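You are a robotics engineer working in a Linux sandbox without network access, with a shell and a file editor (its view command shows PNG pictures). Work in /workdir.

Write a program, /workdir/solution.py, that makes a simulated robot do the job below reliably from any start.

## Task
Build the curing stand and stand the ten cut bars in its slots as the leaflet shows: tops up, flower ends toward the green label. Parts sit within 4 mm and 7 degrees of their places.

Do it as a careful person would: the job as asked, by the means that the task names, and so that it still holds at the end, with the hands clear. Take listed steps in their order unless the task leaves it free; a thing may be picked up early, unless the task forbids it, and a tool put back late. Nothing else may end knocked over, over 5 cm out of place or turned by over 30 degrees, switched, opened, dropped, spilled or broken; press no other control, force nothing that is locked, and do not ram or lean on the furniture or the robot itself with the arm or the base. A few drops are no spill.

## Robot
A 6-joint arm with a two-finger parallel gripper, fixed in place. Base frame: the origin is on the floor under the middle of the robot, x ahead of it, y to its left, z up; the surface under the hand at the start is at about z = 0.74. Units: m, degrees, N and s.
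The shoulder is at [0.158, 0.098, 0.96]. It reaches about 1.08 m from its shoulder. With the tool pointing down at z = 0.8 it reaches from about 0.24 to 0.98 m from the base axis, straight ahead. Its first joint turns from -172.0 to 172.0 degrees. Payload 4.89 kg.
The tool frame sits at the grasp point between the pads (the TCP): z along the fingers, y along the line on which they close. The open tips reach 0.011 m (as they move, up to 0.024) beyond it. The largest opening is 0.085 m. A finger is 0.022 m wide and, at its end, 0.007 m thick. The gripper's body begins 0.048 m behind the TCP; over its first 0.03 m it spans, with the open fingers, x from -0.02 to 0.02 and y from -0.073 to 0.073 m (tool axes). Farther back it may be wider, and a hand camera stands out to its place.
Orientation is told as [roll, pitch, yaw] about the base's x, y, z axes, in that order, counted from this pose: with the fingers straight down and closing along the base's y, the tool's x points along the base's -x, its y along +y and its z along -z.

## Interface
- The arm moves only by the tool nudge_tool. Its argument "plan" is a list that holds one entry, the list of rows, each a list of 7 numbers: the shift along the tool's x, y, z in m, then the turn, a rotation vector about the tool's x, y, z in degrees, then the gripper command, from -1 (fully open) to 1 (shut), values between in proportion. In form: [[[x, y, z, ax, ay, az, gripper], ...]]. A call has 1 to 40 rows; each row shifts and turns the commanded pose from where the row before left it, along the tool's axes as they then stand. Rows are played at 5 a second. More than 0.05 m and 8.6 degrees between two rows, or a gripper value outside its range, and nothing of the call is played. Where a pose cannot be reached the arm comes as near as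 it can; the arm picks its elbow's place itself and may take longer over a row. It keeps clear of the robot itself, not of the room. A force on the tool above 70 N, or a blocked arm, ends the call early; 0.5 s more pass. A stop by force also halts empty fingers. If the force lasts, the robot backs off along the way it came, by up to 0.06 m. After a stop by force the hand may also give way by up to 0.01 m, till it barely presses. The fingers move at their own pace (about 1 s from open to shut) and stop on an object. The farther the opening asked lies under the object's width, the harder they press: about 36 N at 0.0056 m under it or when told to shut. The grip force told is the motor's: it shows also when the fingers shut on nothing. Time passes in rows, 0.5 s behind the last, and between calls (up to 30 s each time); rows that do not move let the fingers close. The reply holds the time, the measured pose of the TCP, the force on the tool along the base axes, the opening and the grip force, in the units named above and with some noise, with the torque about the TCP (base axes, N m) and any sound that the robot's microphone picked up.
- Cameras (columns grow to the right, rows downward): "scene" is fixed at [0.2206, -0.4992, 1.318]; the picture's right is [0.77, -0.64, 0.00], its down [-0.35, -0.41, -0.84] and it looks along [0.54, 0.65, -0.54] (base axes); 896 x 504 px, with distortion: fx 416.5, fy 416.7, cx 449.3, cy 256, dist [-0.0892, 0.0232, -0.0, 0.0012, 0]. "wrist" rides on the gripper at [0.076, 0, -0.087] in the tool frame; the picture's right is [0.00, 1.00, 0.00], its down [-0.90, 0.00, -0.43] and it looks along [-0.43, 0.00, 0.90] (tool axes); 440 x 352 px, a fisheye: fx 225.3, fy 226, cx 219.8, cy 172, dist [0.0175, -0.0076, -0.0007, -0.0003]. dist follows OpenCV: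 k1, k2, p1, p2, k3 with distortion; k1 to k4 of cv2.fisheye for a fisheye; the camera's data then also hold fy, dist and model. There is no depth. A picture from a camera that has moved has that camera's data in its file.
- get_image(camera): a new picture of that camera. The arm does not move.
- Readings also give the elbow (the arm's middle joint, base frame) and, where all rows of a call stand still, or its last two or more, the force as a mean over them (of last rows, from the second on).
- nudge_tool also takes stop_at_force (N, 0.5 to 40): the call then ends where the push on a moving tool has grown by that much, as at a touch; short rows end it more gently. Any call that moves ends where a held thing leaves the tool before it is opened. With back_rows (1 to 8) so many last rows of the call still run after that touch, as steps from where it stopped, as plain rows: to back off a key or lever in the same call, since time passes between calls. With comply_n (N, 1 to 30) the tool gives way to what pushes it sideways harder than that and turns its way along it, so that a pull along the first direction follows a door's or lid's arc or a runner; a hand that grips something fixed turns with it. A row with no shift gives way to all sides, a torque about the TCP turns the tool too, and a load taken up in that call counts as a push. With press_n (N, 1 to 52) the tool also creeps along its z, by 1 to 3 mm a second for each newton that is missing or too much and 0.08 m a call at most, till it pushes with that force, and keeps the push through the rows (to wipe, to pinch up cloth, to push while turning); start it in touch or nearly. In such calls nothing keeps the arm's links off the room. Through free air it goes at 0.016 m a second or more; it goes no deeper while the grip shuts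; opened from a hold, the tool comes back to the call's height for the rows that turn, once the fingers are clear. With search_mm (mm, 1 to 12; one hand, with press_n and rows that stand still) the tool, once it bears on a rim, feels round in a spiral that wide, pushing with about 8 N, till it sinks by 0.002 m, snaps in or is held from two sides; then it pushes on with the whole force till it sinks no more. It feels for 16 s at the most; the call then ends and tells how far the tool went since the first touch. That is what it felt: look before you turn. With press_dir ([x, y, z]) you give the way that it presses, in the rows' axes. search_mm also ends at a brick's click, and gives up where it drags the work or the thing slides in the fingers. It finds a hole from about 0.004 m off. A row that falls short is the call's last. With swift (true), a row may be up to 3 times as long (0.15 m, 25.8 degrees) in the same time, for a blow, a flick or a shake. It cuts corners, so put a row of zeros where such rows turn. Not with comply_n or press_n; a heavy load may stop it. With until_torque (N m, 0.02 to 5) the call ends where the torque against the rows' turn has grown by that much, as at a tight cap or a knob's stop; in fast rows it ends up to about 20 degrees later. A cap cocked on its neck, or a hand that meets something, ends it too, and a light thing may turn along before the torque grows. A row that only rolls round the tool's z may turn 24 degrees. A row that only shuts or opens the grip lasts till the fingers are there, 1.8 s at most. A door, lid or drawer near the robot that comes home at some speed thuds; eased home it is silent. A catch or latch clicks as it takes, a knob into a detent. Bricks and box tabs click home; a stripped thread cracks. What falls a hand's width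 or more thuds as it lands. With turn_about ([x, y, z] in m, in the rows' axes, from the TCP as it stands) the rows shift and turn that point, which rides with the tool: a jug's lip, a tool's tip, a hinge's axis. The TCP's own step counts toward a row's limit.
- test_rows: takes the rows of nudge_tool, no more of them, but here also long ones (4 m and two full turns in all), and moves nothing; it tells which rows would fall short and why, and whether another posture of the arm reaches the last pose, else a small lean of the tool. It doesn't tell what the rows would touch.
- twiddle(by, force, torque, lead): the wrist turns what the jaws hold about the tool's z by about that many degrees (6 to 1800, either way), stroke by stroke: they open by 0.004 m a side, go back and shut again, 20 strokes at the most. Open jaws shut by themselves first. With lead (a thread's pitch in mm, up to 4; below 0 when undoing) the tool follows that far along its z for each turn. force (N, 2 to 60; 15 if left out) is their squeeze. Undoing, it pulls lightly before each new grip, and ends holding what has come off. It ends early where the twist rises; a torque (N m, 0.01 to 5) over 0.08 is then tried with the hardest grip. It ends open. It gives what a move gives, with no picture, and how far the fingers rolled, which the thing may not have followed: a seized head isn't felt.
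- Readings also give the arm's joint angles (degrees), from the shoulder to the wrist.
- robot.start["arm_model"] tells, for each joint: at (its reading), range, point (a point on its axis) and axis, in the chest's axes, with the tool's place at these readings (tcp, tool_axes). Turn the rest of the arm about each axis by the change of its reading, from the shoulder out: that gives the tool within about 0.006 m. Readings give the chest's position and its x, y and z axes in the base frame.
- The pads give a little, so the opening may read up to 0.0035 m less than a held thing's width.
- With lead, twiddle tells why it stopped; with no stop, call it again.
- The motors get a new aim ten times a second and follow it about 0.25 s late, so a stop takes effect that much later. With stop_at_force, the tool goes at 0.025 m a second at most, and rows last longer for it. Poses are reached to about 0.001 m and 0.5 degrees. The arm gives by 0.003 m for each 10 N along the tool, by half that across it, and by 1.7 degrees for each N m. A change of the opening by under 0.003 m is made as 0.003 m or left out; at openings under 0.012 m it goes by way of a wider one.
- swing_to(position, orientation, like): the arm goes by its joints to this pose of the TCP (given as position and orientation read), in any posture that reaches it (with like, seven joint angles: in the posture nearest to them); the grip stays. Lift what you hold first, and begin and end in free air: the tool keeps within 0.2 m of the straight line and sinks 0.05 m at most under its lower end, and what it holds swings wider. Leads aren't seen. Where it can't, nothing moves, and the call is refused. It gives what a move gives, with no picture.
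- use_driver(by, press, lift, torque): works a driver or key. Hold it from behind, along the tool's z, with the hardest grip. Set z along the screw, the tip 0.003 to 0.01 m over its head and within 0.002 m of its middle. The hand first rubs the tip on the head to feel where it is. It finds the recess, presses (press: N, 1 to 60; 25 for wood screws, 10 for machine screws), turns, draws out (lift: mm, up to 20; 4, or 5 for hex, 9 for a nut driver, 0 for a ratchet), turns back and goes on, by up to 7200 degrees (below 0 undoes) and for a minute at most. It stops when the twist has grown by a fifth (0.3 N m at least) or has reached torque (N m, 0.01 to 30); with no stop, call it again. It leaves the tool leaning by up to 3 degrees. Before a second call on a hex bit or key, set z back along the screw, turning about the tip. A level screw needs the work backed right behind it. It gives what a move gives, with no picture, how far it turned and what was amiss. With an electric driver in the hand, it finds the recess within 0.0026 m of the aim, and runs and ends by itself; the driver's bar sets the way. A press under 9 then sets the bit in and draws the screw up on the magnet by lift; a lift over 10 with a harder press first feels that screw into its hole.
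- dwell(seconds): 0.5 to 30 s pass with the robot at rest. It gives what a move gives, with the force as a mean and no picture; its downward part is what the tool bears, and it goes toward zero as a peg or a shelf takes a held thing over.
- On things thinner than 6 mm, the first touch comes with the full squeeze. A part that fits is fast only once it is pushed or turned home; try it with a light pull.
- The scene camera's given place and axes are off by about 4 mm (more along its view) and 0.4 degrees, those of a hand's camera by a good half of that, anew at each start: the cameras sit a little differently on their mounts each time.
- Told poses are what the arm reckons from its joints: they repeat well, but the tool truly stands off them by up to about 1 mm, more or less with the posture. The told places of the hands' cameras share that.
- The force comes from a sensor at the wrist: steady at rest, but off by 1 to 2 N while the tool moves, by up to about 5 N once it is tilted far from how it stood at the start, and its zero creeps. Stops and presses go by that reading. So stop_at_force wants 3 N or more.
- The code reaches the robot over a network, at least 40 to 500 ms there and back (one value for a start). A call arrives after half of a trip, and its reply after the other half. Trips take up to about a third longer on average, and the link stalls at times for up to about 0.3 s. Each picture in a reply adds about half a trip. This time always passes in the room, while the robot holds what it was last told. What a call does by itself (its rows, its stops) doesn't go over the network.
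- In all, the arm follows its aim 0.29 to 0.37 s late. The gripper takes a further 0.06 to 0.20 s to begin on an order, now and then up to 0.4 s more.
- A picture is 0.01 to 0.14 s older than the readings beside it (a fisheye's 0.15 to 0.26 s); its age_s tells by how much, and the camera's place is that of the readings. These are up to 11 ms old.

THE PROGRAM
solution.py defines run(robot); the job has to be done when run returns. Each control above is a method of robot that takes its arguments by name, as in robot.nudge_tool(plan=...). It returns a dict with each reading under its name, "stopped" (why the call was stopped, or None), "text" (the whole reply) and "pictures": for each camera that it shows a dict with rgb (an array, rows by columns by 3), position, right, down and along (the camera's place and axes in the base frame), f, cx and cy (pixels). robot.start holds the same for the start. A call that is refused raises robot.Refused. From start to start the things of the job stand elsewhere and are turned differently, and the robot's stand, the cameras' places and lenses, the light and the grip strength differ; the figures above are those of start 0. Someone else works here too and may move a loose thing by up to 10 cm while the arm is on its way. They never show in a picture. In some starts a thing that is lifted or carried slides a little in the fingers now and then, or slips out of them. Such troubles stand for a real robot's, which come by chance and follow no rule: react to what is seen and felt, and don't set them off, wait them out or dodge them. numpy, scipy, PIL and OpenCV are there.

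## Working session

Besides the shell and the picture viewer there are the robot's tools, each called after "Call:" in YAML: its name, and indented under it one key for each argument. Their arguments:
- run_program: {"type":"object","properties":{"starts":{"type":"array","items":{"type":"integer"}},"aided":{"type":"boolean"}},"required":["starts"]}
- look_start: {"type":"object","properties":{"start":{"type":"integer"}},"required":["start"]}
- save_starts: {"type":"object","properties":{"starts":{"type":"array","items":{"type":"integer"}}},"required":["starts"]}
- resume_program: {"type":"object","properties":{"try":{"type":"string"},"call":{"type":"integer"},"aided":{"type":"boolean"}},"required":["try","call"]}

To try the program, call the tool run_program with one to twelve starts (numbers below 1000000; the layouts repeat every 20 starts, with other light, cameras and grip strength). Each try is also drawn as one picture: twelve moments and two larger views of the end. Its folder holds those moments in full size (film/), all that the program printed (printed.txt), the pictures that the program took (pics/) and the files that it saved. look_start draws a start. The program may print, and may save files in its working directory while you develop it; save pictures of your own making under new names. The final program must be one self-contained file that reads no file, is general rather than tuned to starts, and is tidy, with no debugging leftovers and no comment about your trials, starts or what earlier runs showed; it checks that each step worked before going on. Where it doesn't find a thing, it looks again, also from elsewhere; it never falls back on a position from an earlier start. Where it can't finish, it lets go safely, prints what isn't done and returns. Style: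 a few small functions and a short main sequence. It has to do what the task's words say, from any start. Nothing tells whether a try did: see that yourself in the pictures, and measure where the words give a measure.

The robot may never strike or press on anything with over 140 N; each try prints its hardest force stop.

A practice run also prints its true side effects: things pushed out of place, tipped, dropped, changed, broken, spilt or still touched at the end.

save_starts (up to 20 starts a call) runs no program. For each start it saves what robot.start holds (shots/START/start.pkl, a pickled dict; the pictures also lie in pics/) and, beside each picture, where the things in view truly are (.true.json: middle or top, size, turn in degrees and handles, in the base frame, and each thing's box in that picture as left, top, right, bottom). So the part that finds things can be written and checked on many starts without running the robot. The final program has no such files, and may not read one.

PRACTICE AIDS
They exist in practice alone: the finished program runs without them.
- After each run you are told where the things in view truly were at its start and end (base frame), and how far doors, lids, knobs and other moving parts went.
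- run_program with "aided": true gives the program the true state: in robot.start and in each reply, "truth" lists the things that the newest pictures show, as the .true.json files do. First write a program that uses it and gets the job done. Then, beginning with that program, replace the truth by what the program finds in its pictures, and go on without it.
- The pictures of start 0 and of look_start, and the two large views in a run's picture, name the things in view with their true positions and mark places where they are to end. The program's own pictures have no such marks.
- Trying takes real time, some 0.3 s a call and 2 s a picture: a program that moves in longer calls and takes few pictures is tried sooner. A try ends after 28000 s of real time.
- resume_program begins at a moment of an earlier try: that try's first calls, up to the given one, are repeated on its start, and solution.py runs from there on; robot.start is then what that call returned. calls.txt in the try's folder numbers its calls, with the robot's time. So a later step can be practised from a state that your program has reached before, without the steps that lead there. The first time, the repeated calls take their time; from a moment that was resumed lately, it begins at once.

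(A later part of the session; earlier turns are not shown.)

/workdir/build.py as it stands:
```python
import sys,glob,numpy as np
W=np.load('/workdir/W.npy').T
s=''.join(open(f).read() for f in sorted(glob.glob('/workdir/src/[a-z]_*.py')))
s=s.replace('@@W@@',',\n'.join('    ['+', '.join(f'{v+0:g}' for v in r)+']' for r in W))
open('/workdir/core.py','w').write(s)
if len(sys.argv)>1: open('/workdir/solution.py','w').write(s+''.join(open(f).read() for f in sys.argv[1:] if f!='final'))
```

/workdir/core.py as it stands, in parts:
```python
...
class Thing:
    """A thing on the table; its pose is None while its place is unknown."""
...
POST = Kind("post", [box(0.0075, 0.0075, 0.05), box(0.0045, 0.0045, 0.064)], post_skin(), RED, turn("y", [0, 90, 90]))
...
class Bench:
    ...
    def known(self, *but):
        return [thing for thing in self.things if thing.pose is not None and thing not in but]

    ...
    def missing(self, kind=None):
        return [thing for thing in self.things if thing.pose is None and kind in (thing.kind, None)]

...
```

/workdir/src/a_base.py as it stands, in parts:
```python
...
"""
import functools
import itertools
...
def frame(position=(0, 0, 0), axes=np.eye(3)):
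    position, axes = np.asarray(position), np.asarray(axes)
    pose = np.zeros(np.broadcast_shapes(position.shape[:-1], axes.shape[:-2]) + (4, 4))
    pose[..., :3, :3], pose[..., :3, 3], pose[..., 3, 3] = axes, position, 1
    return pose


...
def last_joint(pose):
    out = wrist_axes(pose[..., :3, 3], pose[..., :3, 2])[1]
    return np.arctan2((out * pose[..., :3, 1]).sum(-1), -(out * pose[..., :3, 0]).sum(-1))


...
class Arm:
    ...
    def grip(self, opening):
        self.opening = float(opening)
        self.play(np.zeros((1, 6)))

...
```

```bash
cd /workdir && cat src/e_main.py; cat plantest.py; cat data.py; cat lib.py
```

```text
# ---------------------------------------------------------------- the workplace

class Bench:
    """The arm, and what is known of the things on the table."""

    def __init__(self, robot):
        self.robot, self.arm, self.lens = robot, Arm(robot), Lens(robot.start["pictures"]["wrist"])
        self.things = [Thing(kind) for kind in [BASE, DECK, LEAFLET] + [BOARD] * 2 + [POST] * 4 + [BAR] * 10]
        self.base, self.deck = self.things[:2]

    def known(self, *but):
        return [thing for thing in self.things if thing.pose is not None and thing not in but]

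    def steps(self):
        """The leaflet's steps in their order: what goes where."""
        top = raised(self.base.pose, BASE_PLATE + POST_SHAFT)
        if self.deck.pose is not None and is_at(self.deck, top):
            top = min(self.deck.pose @ turn("z", [0, 180]), key=lambda pose: apart(pose, top)[1])
        return [("lower bars", BAR, self.base.pose @ frame(SLOTS + (BASE_PLATE + 0.038) * Z)),
                ("posts", POST, self.base.pose @ frame(HOLES + (BASE_PLATE + POST_SHAFT / 2) * Z)),
                ("upper deck", DECK, raised(self.base.pose, BASE_PLATE + POST_SHAFT)[None]),
                ("upper bars", BAR, top @ frame(SLOTS + (DECK_PLATE + 0.038) * Z))]

    def seated(self):
        return [thing for _, kind, goals in self.steps() for thing in self.known()
                if thing.kind is kind and any(is_at(thing, goal) for goal in goals)]

    def open_steps(self):
        steps = [(name, kind, [goal for goal in goals if not any(is_at(t, goal) for t in self.known() if t.kind is kind)])
                 for name, kind, goals in self.steps()]
        return [step for step in steps if step[2]]

    def travel(self, goal, held=None, grasp=None):
        load = None if held is None else carry(inverse(grasp), held.kind.shell)
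        opening = round(self.arm.width, 3) if held else self.arm.opening
        way = route(self.arm.aim, goal, opening, self.known(held), load)
        if way is None:
            raise Trouble("there is no clear way")
        self.arm.move(*way, step=0.025 if held else 0.04)

    def look(self):
        picture = self.robot.get_image(camera="wrist")["pictures"]["wrist"]
        return View(self.lens, picture, self.arm.pose, min(self.arm.width, WIDEST))

    def look_from(self, stations):
        """One view from each station, taken at the first of its poses that the hand can get to."""
        views = []
        for poses in stations[::-1 if apart(stations[-1][0], self.arm.pose) < apart(stations[0][0], self.arm.pose) else 1]:
            for pose in poses[room(poses, WIDEST, self.known(), spare=0.008) > 0.015][:1]:
                if route(self.arm.aim, pose, self.arm.opening, self.known()):
                    self.travel(pose)
                    if self.arm.opening < WIDEST:
                        self.arm.grip(WIDEST)
                    views.append(self.look())
        return views

    def overview(self):
        """Views of the whole table from high above."""
        stations = ((0.6, -0.3, 0), (0.72, -0.36, 80), (0.72, -0.04, 80), (0.58, 0, 0), (0.6, 0.32, 0), (0.72, 0.38, -80))
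        back = frame(np.outer([0, -0.04, -0.08, -0.12], X))
        return self.look_from([back @ frame((x, y, TABLE + 0.34)) @ turn("z", yaw) @ DOWN for x, y, yaw in stations])

    def orbit(self, spot, swing=0):
        """Close views of a spot from four sides."""
        tall = self.deck.pose is not None and np.linalg.norm(self.deck.pose[:2, 3] - spot[:2]) < 0.24
        level = self.deck.pose[2, 3] if tall else TABLE
        facing = frame((*spot[:2], level + 0.03)) @ turn("z", np.degrees(np.arctan2(spot[1], spot[0])) - 12 + swing)
        poses = np.array([frame((0.04 - height * np.tan(np.radians(lean + 20)), 0, height)) @ turn("y", -lean) @ DOWN
                          for lean in (12, 0, -12, -24) for height in (0.17, 0.22, 0.28)])
        pulls = frame(np.outer([0, -0.04, -0.08, -0.14], facing[:3, 0]))[:, None]
        return self.look_from([(pulls @ facing @ turn("z", yaw) @ poses).reshape(-1, 4, 4) for yaw in (-100, -10, 70, 150)])

    def refit(self, thing, views, pose):
        """Fit a thing to the views, starting from a pose, and tell whether they show it there."""
        others = self.known(thing)
        if thing.kind.edges is None:
            thing.pose = fit(thing.kind, pose, views, LEVEL if thing.kind.rests is None else FREE, 0.001)
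            agreement, _, witnesses = judge(thing.kind, thing.pose, views)
            return agreement > 0.15 and witnesses >= 2 and clearance(carry(thing.pose, thing.kind.shell), 0, others) < 0.012
        thing.pose = pose
        return align([thing], views, FREE if pose[2, 3] > TABLE + 0.01 else LEVEL) > 0.5

    def focus(self, views, thing):
        for view in views:
            view.focus(thing.kind, self.known(thing))

    def find(self, thing, views, spot, reach):
        self.focus(views, thing)
        pose = search(thing.kind, views, self.known(thing), spot, reach)
        if pose is None or not self.refit(thing, views, pose):
            thing.pose = None
        return thing.pose is not None

    def missing(self, kind=None):
        return [thing for thing in self.things if thing.pose is None and kind in (thing.kind, None)]

    def survey(self, spot, swing=0):
        """Look round a spot: check on what should be there, and find what is missing."""
        views = self.orbit(spot, swing)
        if len(views) < 2:
            return
        roofed = [t for t in self.seated() + [self.base] if self.deck in self.seated() and t.pose[2, 3] < self.deck.pose[2, 3]]
        near = [thing for thing in self.known(*roofed) if np.linalg.norm(thing.pose[:2, 3] - spot[:2]) < 0.19]
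        for thing in near[::-1]:
            self.focus(views, thing)
            if thing.kind is not LEAFLET and judge(thing.kind, thing.pose, views)[1] > 0.8 and not self.refit(thing, views, thing.pose):
                thing.pose = None
        for kind in (BASE, BOARD, BAR, POST, DECK):
            while self.missing(kind) and self.find(self.missing(kind)[0], views, spot, 0.17):
                pass

    def take_stock(self, spots):
        """Survey the spots, then wherever the overview hints at a missing thing."""
        for spot in spots:
            self.survey(spot)
        if self.missing():
            views, fruitless = self.overview(), 0
            while self.missing() and fruitless < 3:
                wanted = self.missing()
                thing = wanted[fruitless % len(wanted)]
                self.focus(views, thing)
                hint = search(thing.kind, views, self.known(), TABLE_MIDDLE, 0.6)
                if hint is not None:
                    self.survey(hint[:3, 3], -25 * fruitless)
                fruitless += len(self.missing()) >= len(wanted)

    def first_look(self):
        """Find the plates, tell the base by its label, calibrate the camera on them, and find the rest."""
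        views = self.overview()
        self.lens.tint = mat_tint([view.rgb for view in views])
        for thing in self.things[:5]:
            self.focus(views, thing)
            thing.pose = search(thing.kind, views, self.known(thing), TABLE_MIDDLE, 0.55)
        plates = [self.base, self.deck]
        views += self.orbit((self.base.pose + self.deck.pose)[:3, 3] / 2)
        self.focus(views, Thing(BAR))
        sides = [(a.pose @ flip, b.pose) for a, b in (plates, plates[::-1]) for flip in turn("z", [0, 180])]
        self.base.pose, self.deck.pose = max(sides, key=lambda poses: label_share(poses[0], views))
        for view in views:
            view.focus(BASE, [])
        align(plates, views, calibrate=True)
        self.take_stock(sorted((board.pose[:3, 3] for board in self.things[3:5]), key=lambda spot: -spot[1]))


TABLE_MIDDLE = (0.7, 0)


def label_share(pose, views):
    """How much of the label's place on a plate's -x side is dark or green."""
    counts = np.array([[view.compare(pose[None], patch((-0.056, 0.07, 0.004), -0.14 * Y, 0.011 * Z, colour, 0.003))
                        for view in views] for colour in (GREEN, DARK)]).sum(1)[..., 0]
    return (counts[:, 0] + counts[:, 1]).sum() / (2 * counts[0, 1] + 50)


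def is_at(thing, goal):
    distance, angle = apart(thing.pose, goal)
    if thing.kind is POST:
        return distance < 0.006 and abs(thing.pose[2, 2]) > np.cos(np.radians(6))
    if thing.kind is DECK:
        return distance < 0.006 and min(angle, apart(thing.pose @ turn("z", 180), goal)[1]) < 3
    return distance < 0.005 and angle < 7


# ---------------------------------------------------------------- handling

def pick(bench, thing, plan):
    arm, pose = bench.arm, plan.start @ plan.grasp
    if arm.opening > plan.grip.opening:
        arm.grip(plan.grip.opening)
    arm.opening = plan.grip.opening
    bench.travel(raised(pose, HOVER))
    views = [bench.look()]
    bench.focus(views, thing)
    thing.pose = plan.start
    if thing.kind is DECK:
        there = align([thing], views) > 0.5 and apart(thing.pose, plan.start)[0] < 0.005
        pose = thing.pose @ plan.grasp
        arm.move(raised(pose, 0.025))
    else:
        seen = fit(thing.kind, plan.start, views, FREE, 0.01)
        there = judge(thing.kind, seen, views)[0] > 0.1 and apart(seen, plan.start)[0] < 0.004
    if not there:
        raise Trouble(f"the {thing.kind.name} is not where it was")
    arm.move(pose, step=0.005, touch=6)
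    if arm.pose[2, 3] > pose[2, 3] + 0.003:
        raise Trouble(f"the fingers met something on the way to the {thing.kind.name}")
    grasp = inverse(thing.pose) @ arm.pose
    arm.grip(0)
    if not -0.005 < arm.width - plan.grip.width < 0.003:
        raise Trouble(f"the fingers did not close on the {thing.kind.name}")
    closing = np.abs(plan.grasp[:3, 1])
    return frame(grasp[:3, 3] * (1 - closing), plan.grasp[:3, :3])


def place(bench, thing, plan, grasp, plate):
    arm, goal = bench.arm, plan.goal
    closing = np.abs(grasp[:3, 1])
    bench.travel(raised(goal @ grasp, 0.035), thing, grasp)
    for x, y in ((0, 0), (0, 0), (1, 0), (-1, 0), (0, 1), (0, -1), (2, 0), (-2, 0)):
        views = [bench.look()]
        bench.focus(views, thing)
        thing.pose = arm.pose @ inverse(grasp)
        if thing.kind is DECK:
            align([thing], views, np.r_[1 - closing, 1, 1, 1])
        else:
            thing.pose = fit(thing.kind, thing.pose, views, np.r_[1 - closing, closing], 0.003)
        grasp = inverse(thing.pose) @ arm.pose
        if plate and thing.kind is not DECK:
            bench.focus(views, plate)
            before = plate.pose
            if align([plate], views) < 0.4:
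                plate.pose = before
                raise Trouble(f"the {plate.kind.name} is not where it was")
            goal = plate.pose @ inverse(before) @ goal
        seat = goal @ frame((0.0025 * x, 0.002 * y, 0)) @ grasp
        arm.move(raised(seat, 0.021), step=0.01)
        arm.move(raised(seat, -0.008), step=0.0025, touch=5)
        if arm.pose[2, 3] < seat[2, 3] + 0.005:
            thing.pose = goal
            return
        arm.move(raised(seat, 0.03), step=0.01)
    raise Trouble(f"the {thing.kind.name} does not go in")


def let_go(bench, opening):
    arm = bench.arm
    arm.grip(opening)
    ways = frame([(0, 0, 0.055), (0, 0, 0.04), (0, 0, 0.02), (0, 0, 0)]) @ arm.aim
    arm.move(ways[np.argmax(posture(ways)[0])], step=0.015)


def rest_places(bench, thing):
    """Free places on the boards where a part can wait for a better grasp, the nearest first."""
    spots = np.concatenate([carry(board.pose, mesh(np.linspace(-0.07, 0.02, 5), np.linspace(-0.1, 0.1, 9), BOARD_PLATE))
                            for board in bench.known() if board.kind is BOARD])
    gaps = clearance(spots[:, None] + 0.07 * Z, 0.07, bench.known(thing))
    return spots[np.argsort(np.linalg.norm(spots - thing.pose[:3, 3], axis=1) - 4 * np.minimum(gaps, 0))]


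def choices(bench, kind, goals):
    """Parts with the goals to try for them: their places first, then places to turn them at."""
    def order(thing):
        x, y, _ = (inverse(bench.base.pose) @ thing.pose)[:3, 3]
        return np.hypot(x, y) + 0.4 * (y > 0.16)

    loose = sorted((t for t in bench.known(*bench.seated()) if t.kind is kind), key=order)
    for thing in loose:
        for goal in goals if kind is POST else sorted(goals, key=lambda goal: -apart(goal, thing.pose)[0])[:2]:
            yield thing, goal[None], bench.deck if goal[2, 3] > TABLE + 0.13 else bench.base
        if kind is BAR:
            for spot in rest_places(bench, thing)[[0, 2, 6, 14, 30]]:
                yield thing, frame(spot + 0.038 * Z) @ turn("z", range(0, 360, 15)), None


def choose(bench, kind, goals):
    for thing, ends, plate in choices(bench, kind, goals):
        others = bench.known(thing)
        strays = bench.known(thing, plate, bench.base, *bench.seated()) if plate else others
        ends = ends[clearance(carry(raised(ends, 0.006), thing.kind.shell), 0.004, strays) > 0]
        for plan in plans(thing, ends, others) if len(ends) else ():
            load = carry(inverse(plan.grasp), thing.kind.shell)
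            start, end = plan.start @ plan.grasp, raised(plan.goal @ plan.grasp, 0.035)
            if route(start, end, plan.grip.width, others, load) and route(bench.arm.aim, raised(start, HOVER), plan.grip.opening, bench.known()):
                return thing, plan, plate
    return None


def run(robot):
    bench = Bench(robot)
    bench.first_look()
    for _ in range(45):
        if not bench.open_steps():
            break
        name, kind, goals = bench.open_steps()[0]
        choice = choose(bench, kind, goals)
        if not choice:
            print("no way for", name)
            break
        thing, plan, plate = choice
        try:
            place(bench, thing, plan, pick(bench, thing, plan), plate)
            let_go(bench, release_opening(plan.grip))
            if plate and len(goals) == 1:
                bench.take_stock([bench.base.pose[:3, 3]])
        except Trouble as trouble:
            print(trouble)
            spot = bench.arm.pose[:3, 3]
            thing.pose = None
            let_go(bench, plan.grip.opening)
            bench.take_stock([spot])
    print("left:", [(name, len(goals)) for name, _, goals in bench.open_steps()])
import sys,time,json,pickle; sys.path.insert(0,'/workdir')
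from core import *
def mkbench(i):
    T={}
    for c in ('scene','wrist'):
        for t in json.load(open(f'/workdir/shots/{i}/pics/000_{c}.true.json'))['things']: T[(t['name'],tuple(t['centre']))]=t
    class R: start=pickle.load(open(f'/workdir/shots/{i}/start.pkl','rb'))
    b=Bench(R); g=lambda n:sorted([t for t in T.values() if n in t['name']],key=lambda t:t['centre'][1])
    P=lambda t:frame(t['centre'])@turn('z',t['yaw']+90)
    b.base.pose=raised(P(g('base')[0]),-.016); b.deck.pose=raised(P(g('deck')[0]),-.013); b.things[2].pose=b.base.pose@frame((.11,0,0))
    po=g('post')
    for k in (0,1): b.things[3+k].pose=(P(po[2*k])+P(po[2*k+1]))/2@frame((-.075,0,-.075))
    for k in range(4): b.things[5+k].pose=P(po[k])
    for k,t in enumerate(g('soap')): b.things[9+k].pose=P(t)@turn('y',-90)
    return b
def desc(T): return '%+.0f/%.0f'%(np.degrees(np.arccos(min(1,-T[2,2])))*np.sign(T[0,2]+1e-6),np.degrees(last_joint(T)))
if __name__=='__main__':
  for i in map(int,sys.argv[1:]):
    b=mkbench(i); t0=time.time(); print(i,end=': ')
    for n in range(30):
        if not b.open_steps(): break
        name,kind,goals=b.open_steps()[0]; c=choose(b,kind,goals)
        if not c: print('STUCK',name,end=' '); break
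        th,pl,plate=c; w=route(pl.start@pl.grasp,raised(pl.goal@pl.grasp,.035),pl.grip.width,b.known(th),carry(inverse(pl.grasp),th.kind.shell))
        print(kind.name[0]+('' if plate else '*')+'%.0f'%(pl.grip.opening*1000),desc(pl.start@pl.grasp)+'>'+desc(pl.goal@pl.grasp),'^%.0f'%(1000*(w[0][2,3]-(pl.start@pl.grasp)[2,3])),end='; ')
        th.pose=pl.goal; b.arm.aim=raised(pl.goal@pl.grasp,.04)
    print('%.0fs'%(time.time()-t0))
from lib import *
import glob
SURV=sorted(glob.glob('/workdir/runs/007_start*')+glob.glob('/workdir/runs/011_start*'),key=lambda s:int(s.split('start')[-1]))
def load(d):
    S=pickle.load(open(d+'/shots.pkl','rb')); T=[]
    for s in S:
        for t in s['truth']:
            if not any(u['name']==t['name'] and np.linalg.norm(np.subtract(u['centre'],t['centre']))<.01 for u in T): T.append(t)
    return S,T
def overlay(view,things):
    import core as c
    im=cv2.resize(view.rgb,None,fx=2,fy=2,interpolation=cv2.INTER_CUBIC)
    for t in things:
        if t.pose is None: continue
        for lo,hi in (t.kind.boxes[::9] if t.kind.name=='leaflet' else t.kind.boxes[:2 if t.kind.name=='bar' else 1]):
            V=c.mesh(*zip(lo,hi))
            for i in range(8):
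                for b in (1,2,4):
                    if not i&b:
                        P=c.carry(c.inverse(view.camera)@t.pose,np.linspace(V[i],V[i|b],12))
                        if P[:,2].min()>-.05: cv2.polylines(im,[np.int32((view.lens.project(P)*2+.5)*16)],False,(255,0,255),1,cv2.LINE_AA,4)
    return im
def sheet(name,ims,n,f=1):
    ims=[cv2.resize(i,None,fx=f,fy=f,interpolation=cv2.INTER_AREA) for i in ims]
    while len(ims)%n: ims.append(ims[0]*0)
    save(name,np.vstack([np.hstack(ims[i:i+n]) for i in range(0,len(ims),n)]))
import numpy as np, cv2, pickle, json
from scipy.spatial.transform import Rotation as Rot
def project(pic,P):
    P=np.asarray(P,float)
    d=(P-pic['position'])@np.array([pic['right'],pic['down'],pic['along']]).T
    k=pic['dist']
    if pic['model']=='fisheye':
        r=np.hypot(d[...,0],d[...,1])+1e-12; th=np.arctan2(r,d[...,2]); t2=th*th
        s=th*(1+t2*(k[0]+t2*(k[1]+t2*(k[2]+t2*k[3]))))/r
        x,y=d[...,0]*s,d[...,1]*s
    else:
        z=np.maximum(d[...,2],1e-3); a,b=d[...,0]/z,d[...,1]/z; r2=a*a+b*b
        s=1+r2*(k[0]+r2*(k[1]+r2*k[4]))
        x=a*s+2*k[2]*a*b+k[3]*(r2+2*a*a); y=b*s+k[2]*(r2+2*b*b)+2*k[3]*a*b
    return np.stack([pic['f']*x+pic['cx'],pic['fy']*y+pic['cy']],-1)
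def rect(pic,o,u,v,w,h,res):
    a=(np.arange(int(round(w/res))+1)*res-w/2); b=(np.arange(int(round(h/res))+1)*res-h/2)
    P=np.asarray(o)+a[None,:,None]*np.asarray(u)+b[:,None,None]*np.asarray(v)
    uv=project(pic,P).astype(np.float32)
    return cv2.remap(pic['rgb'],uv[...,0],uv[...,1],cv2.INTER_CUBIC)
def grid(im,w,h,res,step=.01):
    im=im.copy()
    for i in range(-int(w/2/step),int(w/2/step)+1):
        x=int(round((i*step+w/2)/res))
        cv2.putText(im,str(int(round(i*step*1000))),(x-10,12),0,.35,(255,255,0),1)
        for j in range(-int(h/2/step),int(h/2/step)+1):
            y=int(round((j*step+h/2)/res)); cv2.circle(im,(x,y),1,(255,0,255),-1)
            if i==0: cv2.putText(im,str(int(round(j*step*1000))),(0,y+4),0,.35,(255,255,0),1)
    return im
def save(n,im): cv2.imwrite('/workdir/v/'+n+'.png',np.ascontiguousarray(im[...,::-1]) if im.ndim==3 else im)
def loadpic(path):
    p=json.load(open(path[:-4]+'.json')); p={k:(np.array(v) if isinstance(v,list) else v) for k,v in p.items()}
    p['rgb']=np.ascontiguousarray(cv2.imread(path)[...,::-1]); return p
def axes(yaw):
    a=np.radians(yaw); return np.array([np.cos(a),np.sin(a),0]),np.array([-np.sin(a),np.cos(a),0])
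```

```bash
cd /workdir && export OMP_NUM_THREADS=1 && sed -i 's/^import functools/import collections\nimport functools/' src/a_base.py && python3 build.py && time timeout 550 python3 plantest.py 0 8 15 11 4
```

```text
0: b40 +70/-23>-20/5 ^90; b40 +65/-30>-25/2 ^60; b40 +65/-33>-25/-1 ^35; b40 +65/-36>-25/-3 ^125; b40 +65/-39>-25/-6 ^15; p32 +0/-2>+0/35 ^35; p32 +0/-7>+0/-37 ^125; p32 +0/6>+0/48 ^90; p32 +0/-3>+0/-51 ^35; d78 +0/-23>+0/-1 ^125; b*40 +60/2>-30/14 ^35; b40 -15/16>-15/-7 ^125; b*40 +50/6>-40/-16 ^35; b40 +0/-26>+0/-5 ^125; b*40 +55/9>-35/-4 ^35; b40 +0/-7>+0/-1 ^125; b*40 +55/13>-35/-2 ^35; b40 +0/-2>+0/2 ^35; b*40 +45/18>-45/21 ^35; b40 +0/35>+0/6 ^15; 23s
8: b40 +55/-26>-35/-1 ^60; b40 +55/-32>-35/-4 ^15; b40 +55/-37>-35/-7 ^35; b40 +55/-42>-35/-10 ^15; b40 +50/-48>-40/-12 ^15; p32 +0/5>+0/23 ^35; p32 +0/-1>+0/-43 ^35; p32 +0/6>+0/35 ^90; p32 +0/-2>+0/47 ^35; d78 +0/-15>+0/-11 ^125; b40 +55/21>-35/-13 ^165; b40 +50/28>-40/-9 ^165; b40 +55/30>-35/-7 ^60; b40 +55/34>-35/-4 ^35; b40 +50/40>-40/-1 ^15; 20s
15: b40 +50/-35>-40/-1 ^60; b40 +50/-40>-40/-3 ^35; b40 +50/-43>-40/-6 ^35; b40 +55/-45>-35/-9 ^15; b40 +50/-50>-40/-10 ^15; p32 +0/-2>+0/27 ^35; p32 +0/-7>+0/-43 ^35; p32 +0/2>+0/39 ^90; p32 +0/7>+0/47 ^35; d78 +0/-11>+0/-9 ^125; b40 +55/35>-35/-11 ^125; b40 +55/38>-35/-9 ^90; b40 +55/42>-35/-6 ^90; b40 +55/45>-35/-4 ^35; b40 +55/48>-35/-1 ^15; 19s
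11: b40 +70/-24>-20/-5 ^90; b40 +70/-26>-20/-8 ^90; b40 +70/-28>-20/-10 ^35; b40 +70/-31>-20/-13 ^15; b40 +70/-33>-20/-16 ^125; p32 +0/-5>+0/24 ^35; p32 +15/6>+15/-51 ^125; p32 +0/5>+0/37 ^90; p32 +0/-5>+0/42 ^35; d78 +0/-28>+0/-13 ^165; b*40 +45/1>+45/146 ^90; b40 +15/145>-15/-17 ^165; b*40 +55/4>-35/-33 ^35; b40 -10/-42>-10/-15 ^125; b*40 +50/8>-40/2 ^35; b40 +0/3>+0/-13 ^125; b*40 +55/11>-35/4 ^35; b40 +0/7>+0/-9 ^35; b*40 +50/15>-40/30 ^35; b40 +0/44>+0/-6 ^15; 24s
4: b40 +65/-13>-25/7 ^60; b40 +65/-17>-25/4 ^60; b40 +60/-23>-30/2 ^35; b40 +55/-29>-35/-1 ^15; b40 +55/-33>-35/-3 ^90; p32 +0/-5>+0/37 ^35; p32 +0/4>+0/-34 ^125; p32 +0/7>+0/52 ^90; p32 +0/-3>+0/-47 ^35; d78 +0/-3>+0/2 ^125; b40 +65/2>-25/-4 ^165; b40 +65/4>-25/-1 ^210; b*40 +55/9>-35/25 ^35; b40 +0/35>+0/2 ^125; b*40 +55/12>-35/28 ^35; b40 +0/39>+0/6 ^35; b*40 +50/16>-40/44 ^35; b40 +0/61>+0/9 ^15; 22s
real	1m49.072s
user	1m43.684s
sys	0m3.367s
```

View /workdir/start0/pics/000_scene.png

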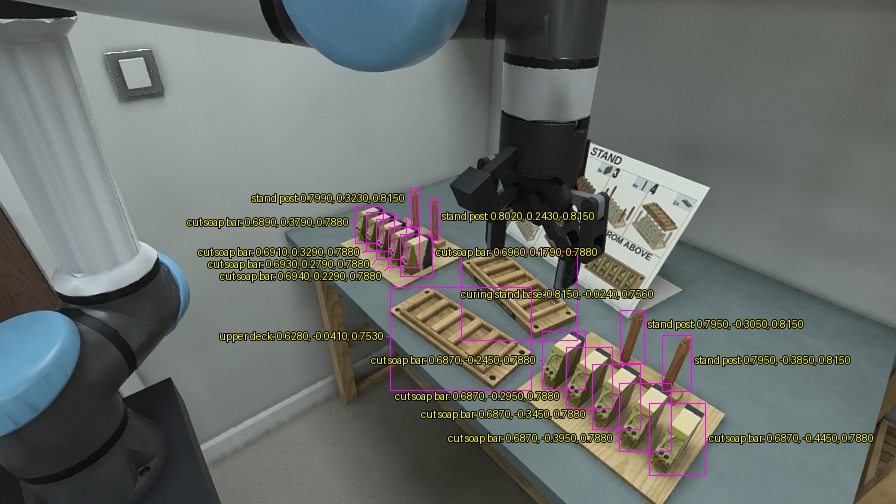

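```bash
cd /workdir && cat > tail.py <<'EOF'


# ---------------------------------------------------------------- dev tail
import pickle, time, traceback
_LOG = open('log.txt', 'w'); _S = dict(n=0, t=0, truth=[], bench=None, views=[], last=None)
def _log(*a): print('[%d %.0f]' % (_S['n'], _S['t']), *a, file=_LOG, flush=True)
_print = print
def print(*a, **k):
    _print(*a, **k)
    if 'file' not in k: _log('PRINT', *a)
class _Spy:
    def __init__(s, robot): s._r = robot; s.start = robot.start; s.Refused = robot.Refused
    def __getattr__(s, name):
        def call(**k):
            r = getattr(s._r, name)(**k); _S['n'] += 1; _S['t'] = r.get('t', _S['t'])
            if r.get('truth') is not None: _S['truth'] = r['truth']
            if name == 'get_image': _S['last'] = r['pictures'][k['camera']]
            else: _S['reply'] = r
            if r.get('stopped') and 'as was asked' not in r['stopped']: _log('STOP', r['stopped'], r.get('contact_force'))
            if r.get('heard'): _log('HEARD', r['heard'])
            for key in r:
                if 'reach' in key: _log('REACH', key, r[key])
            return r
        return call
_NAMES = dict(base='base', deck='deck', post='post', bar='soap')
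def _centre(t): return (t.pose @ frame((0, 0, dict(base=.016, deck=.013).get(t.kind.name, 0))))[:3, 3]
def _err(t):
    if t.pose is None: return t.kind.name + ' ?'
    c = _centre(t); s = '%s(%.0f %.0f %.0f)' % (t.kind.name, *(c * 1000))
    T = [u for u in _S['truth'] if _NAMES.get(t.kind.name, '#') in u['name']]
    if T:
        u = min(T, key=lambda u: np.linalg.norm(c - u['centre']))
        s += ' e(%.1f %.1f %.1f) tilt %s' % (*((c - u['centre']) * 1000), u.get('tilt'))
        if t.kind is not POST and t.pose[2, 2] > .9: s += '/%.1f dyaw %.1f' % (np.degrees(np.arccos(min(1, t.pose[2, 2]))), (np.degrees(np.arctan2(t.pose[1, 0], t.pose[0, 0])) - u['yaw']) % 180 - 90)
    return s
def _wrap(owner, name, after):
    f = getattr(owner, name) if owner else globals()[name]
    def g(*a, **k):
        t0 = time.process_time()
        r = f(*a, **k); after(r, time.process_time() - t0, *a, **k); return r
    setattr(owner, name, g) if owner else globals().__setitem__(name, g)
def _desc(T): return '%+.0f/%.0f' % (np.degrees(np.arccos(min(1, -T[2, 2]))) * np.sign(T[0, 2] + 1e-6), np.degrees(last_joint(T)))
def _looked(r, dt, b):
    _S['bench'] = b
    _S['views'].append(dict(n=_S['n'], pic=_S['last'], hand=b.arm.pose, width=b.arm.width, truth=_S['truth'], poses=[t.pose for t in b.things], mount=b.lens.mount, tint=b.lens.tint))
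_wrap(Bench, 'look', _looked)
_wrap(Bench, 'survey', lambda r, dt, b, spot, *a, **k: _log('survey', np.round(spot[:2], 3), '%.0fs' % dt, 'missing', [t.kind.name for t in b.missing()], *['\n      ' + _err(t) for t in b.known() if np.linalg.norm(t.pose[:2, 3] - spot[:2]) < .19]))
_wrap(None, 'choose', lambda r, dt, *a: _log('choose %.0fs' % dt, r and (_err(r[0]), r[1].grip.opening, _desc(r[1].start @ r[1].grasp), _desc(r[1].goal @ r[1].grasp), np.round(r[1].goal[:3, 3], 3).tolist(), r[2] and r[2].kind.name)))
_wrap(None, 'pick', lambda r, dt, b, t, p: _log('picked w %.1f f %.0f' % (b.arm.width * 1000, _S['reply']['finger_force'])))
_wrap(None, 'place', lambda r, dt, b, t, *a: _log('placed', _err(t), 'F', _S['reply']['contact_force']))
_wrap(None, 'align', lambda r, dt, p, v, *a, **k: _log('  align %.2f' % r, len(v), _err(p[0])))
_wrap(None, 'judge', lambda r, dt, kind, pose, v: _log('  judge', _err(Thing(kind, pose)), len(v), np.round(r, 2)) if len(v) < 3 else None)
_run = run
def run(robot):
    try: _run(_Spy(robot))
    except Exception: _log(traceback.format_exc()); _print(traceback.format_exc()[-400:])
    _log('cpu %.0f' % time.process_time())
    pickle.dump(_S['views'], open('views.pkl', 'wb'))
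EOF
python3 build.py tail.py; df -h /workdir | tail -1
```

```text
/dev/vda        252G  2.4G   79G   3% /
```

Call:
run_program:
  starts: [8]
  aided: true

```text
start 8: the program ran to its end; ended at 43 s after 20 calls; force stops 0; side effects: none; picture: runs/012_start8/film.png
truly, at the start (base frame, m): curing stand base middle [0.632, 0.026, 0.756], turned -90.0 degrees; upper deck middle [0.478, 0.025, 0.753], turned -90.0 degrees; cut soap bar middle [0.54, 0.449, 0.788], turned -96.0 degrees; cut soap bar middle [0.534, 0.399, 0.788], turned -96.0 degrees; cut soap bar middle [0.529, 0.349, 0.788], turned -96.0 degrees; cut soap bar middle [0.523, 0.3, 0.788], turned -96.0 degrees; cut soap bar middle [0.517, 0.25, 0.788], turned -96.0 degrees; stand post middle [0.64, 0.377, 0.815], turned -96.0 degrees; stand post middle [0.632, 0.297, 0.815], turned -96.0 degrees; cut soap bar middle [0.581, -0.191, 0.788], turned -100.0 degrees; cut soap bar middle [0.572, -0.24, 0.788], turned -100.0 degrees; cut soap bar middle [0.563, -0.289, 0.788], turned -100.0 degrees; cut soap bar middle [0.554, -0.338, 0.788], turned -100.0 degrees; cut soap bar middle [0.545, -0.388, 0.788], turned -100.0 degrees; stand post middle [0.676, -0.269, 0.815], turned -100.0 degrees; stand post middle [0.662, -0.348, 0.815], turned -100.0 degrees
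truly, at the end (base frame, m): curing stand base middle [0.632, 0.026, 0.756], turned -90.0 degrees; upper deck middle [0.478, 0.025, 0.753], turned -90.0 degrees; cut soap bar middle [0.54, 0.449, 0.788], turned -96.0 degrees; cut soap bar middle [0.534, 0.399, 0.788], turned -96.0 degrees; cut soap bar middle [0.529, 0.349, 0.788], turned -96.0 degrees; cut soap bar middle [0.523, 0.3, 0.788], turned -96.0 degrees; cut soap bar middle [0.517, 0.25, 0.788], turned -96.0 degrees; stand post middle [0.64, 0.377, 0.815], turned -96.0 degrees; stand post middle [0.632, 0.297, 0.815], turned -96.0 degrees; cut soap bar middle [0.581, -0.191, 0.788], turned -100.0 degrees; cut soap bar middle [0.572, -0.24, 0.788], turned -100.0 degrees; cut soap bar middle [0.563, -0.289, 0.788], turned -100.0 degrees; cut soap bar middle [0.554, -0.338, 0.788], turned -100.0 degrees; cut soap bar middle [0.545, -0.388, 0.788], turned -100.0 degrees; stand post middle [0.676, -0.269, 0.815], turned -100.0 degrees; stand post middle [0.662, -0.348, 0.815], turned -100.0 degrees
^^^^^^^^^^^^^^^^^^^^^^^^^^^^^^^^^^^^^
  File "solution.py", line 423, in compare
    match = cv2.remap(self.maps, pixels, None, cv2.INTER_LINEAR)
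cv2.error: OpenCV(4.12.0) /io/opencv/modules/imgproc/src/imgwarp.cpp:1821: error: (-215:Assertion failed) ((map1.type() == CV_32FC2 || map1.type() == CV_16SC2) && map2.empty()) || (map1.type() == CV_32FC1 && map2.type() == CV_32FC1) in function 'remap'
```

```bash
cd /workdir && cat runs/012_start8/log.txt | tail -12; python3 - <<'EOF'
import re
s=open('src/c_vision.py').read()
s=s.replace("cv2.remap(self.maps, pixels, None","cv2.remap(self.maps, np.float32(pixels), None")
open('src/c_vision.py','w').write(s)
EOF
python3 build.py tail.py
```

```text
  File "solution.py", line 800, in <lambda>
    self.base.pose, self.deck.pose = max(sides, key=lambda poses: label_share(poses[0], views))
                                                                  ~~~~~~~~~~~^^^^^^^^^^^^^^^^^
  File "solution.py", line 812, in label_share
    counts = np.array([[view.compare(pose[None], patch((-0.056, 0.07, 0.004), -0.14 * Y, 0.011 * Z, colour, 0.003))
                        ~~~~~~~~~~~~^^^^^^^^^^^^^^^^^^^^^^^^^^^^^^^^^^^^^^^^^^^^^^^^^^^^^^^^^^^^^^^^^^^^^^^^^^^^^^^
  File "solution.py", line 423, in compare
    match = cv2.remap(self.maps, pixels, None, cv2.INTER_LINEAR)
cv2.error: OpenCV(4.12.0) /io/opencv/modules/imgproc/src/imgwarp.cpp:1821: error: (-215:Assertion failed) ((map1.type() == CV_32FC2 || map1.type() == CV_16SC2) && map2.empty()) || (map1.type() == CV_32FC1 && map2.type() == CV_32FC1) in function 'remap'


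[20 43] cpu 8
```

Call:
run_program:
  starts: [8]
  aided: true

```text
start 8: the program ran to its end; ended at 670 s after 291 calls; force stops 0; side effects: none; picture: runs/013_start8/film.png
truly, at the start (base frame, m): curing stand base middle [0.632, 0.026, 0.756], turned -90.0 degrees; upper deck middle [0.478, 0.025, 0.753], turned -90.0 degrees; cut soap bar middle [0.54, 0.449, 0.788], turned -96.0 degrees; cut soap bar middle [0.534, 0.399, 0.788], turned -96.0 degrees; cut soap bar middle [0.529, 0.349, 0.788], turned -96.0 degrees; cut soap bar middle [0.523, 0.3, 0.788], turned -96.0 degrees; cut soap bar middle [0.517, 0.25, 0.788], turned -96.0 degrees; stand post middle [0.64, 0.377, 0.815], turned -96.0 degrees; stand post middle [0.632, 0.297, 0.815], turned -96.0 degrees; cut soap bar middle [0.581, -0.191, 0.788], turned -100.0 degrees; cut soap bar middle [0.572, -0.24, 0.788], turned -100.0 degrees; cut soap bar middle [0.563, -0.289, 0.788], turned -100.0 degrees; cut soap bar middle [0.554, -0.338, 0.788], turned -100.0 degrees; cut soap bar middle [0.545, -0.388, 0.788], turned -100.0 degrees; stand post middle [0.676, -0.269, 0.815], turned -100.0 degrees; stand post middle [0.662, -0.348, 0.815], turned -100.0 degrees
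truly, at the end (base frame, m): curing stand base middle [0.633, 0.026, 0.756], turned -90.0 degrees; upper deck middle [0.633, 0.026, 0.871], turned -90.0 degrees; cut soap bar middle [0.632, 0.116, 0.908], turned -90.0 degrees; cut soap bar middle [0.634, 0.07, 0.908], turned -90.0 degrees; cut soap bar middle [0.633, 0.025, 0.908], turned -90.0 degrees; cut soap bar middle [0.632, -0.019, 0.908], turned -90.0 degrees; cut soap bar middle [0.634, -0.065, 0.908], turned -90.0 degrees; stand post middle [0.592, 0.154, 0.808], turned -161.0 degrees; stand post middle [0.59, -0.101, 0.808], turned 178.0 degrees; cut soap bar middle [0.633, 0.116, 0.796], turned -91.0 degrees; cut soap bar middle [0.633, -0.064, 0.796], turned -90.0 degrees; cut soap bar middle [0.634, 0.071, 0.796], turned -90.0 degrees; cut soap bar middle [0.633, 0.027, 0.796], turned -90.0 degrees; cut soap bar middle [0.632, -0.019, 0.796], turned -90.0 degrees; stand post middle [0.674, -0.102, 0.808], turned -108.0 degrees; stand post middle [0.676, 0.154, 0.808], turned -22.0 degrees
stopped in row 21: the held thing left the tool; the commanded pose is now the measured one
the fingers met something on the way to the post
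left: []
```

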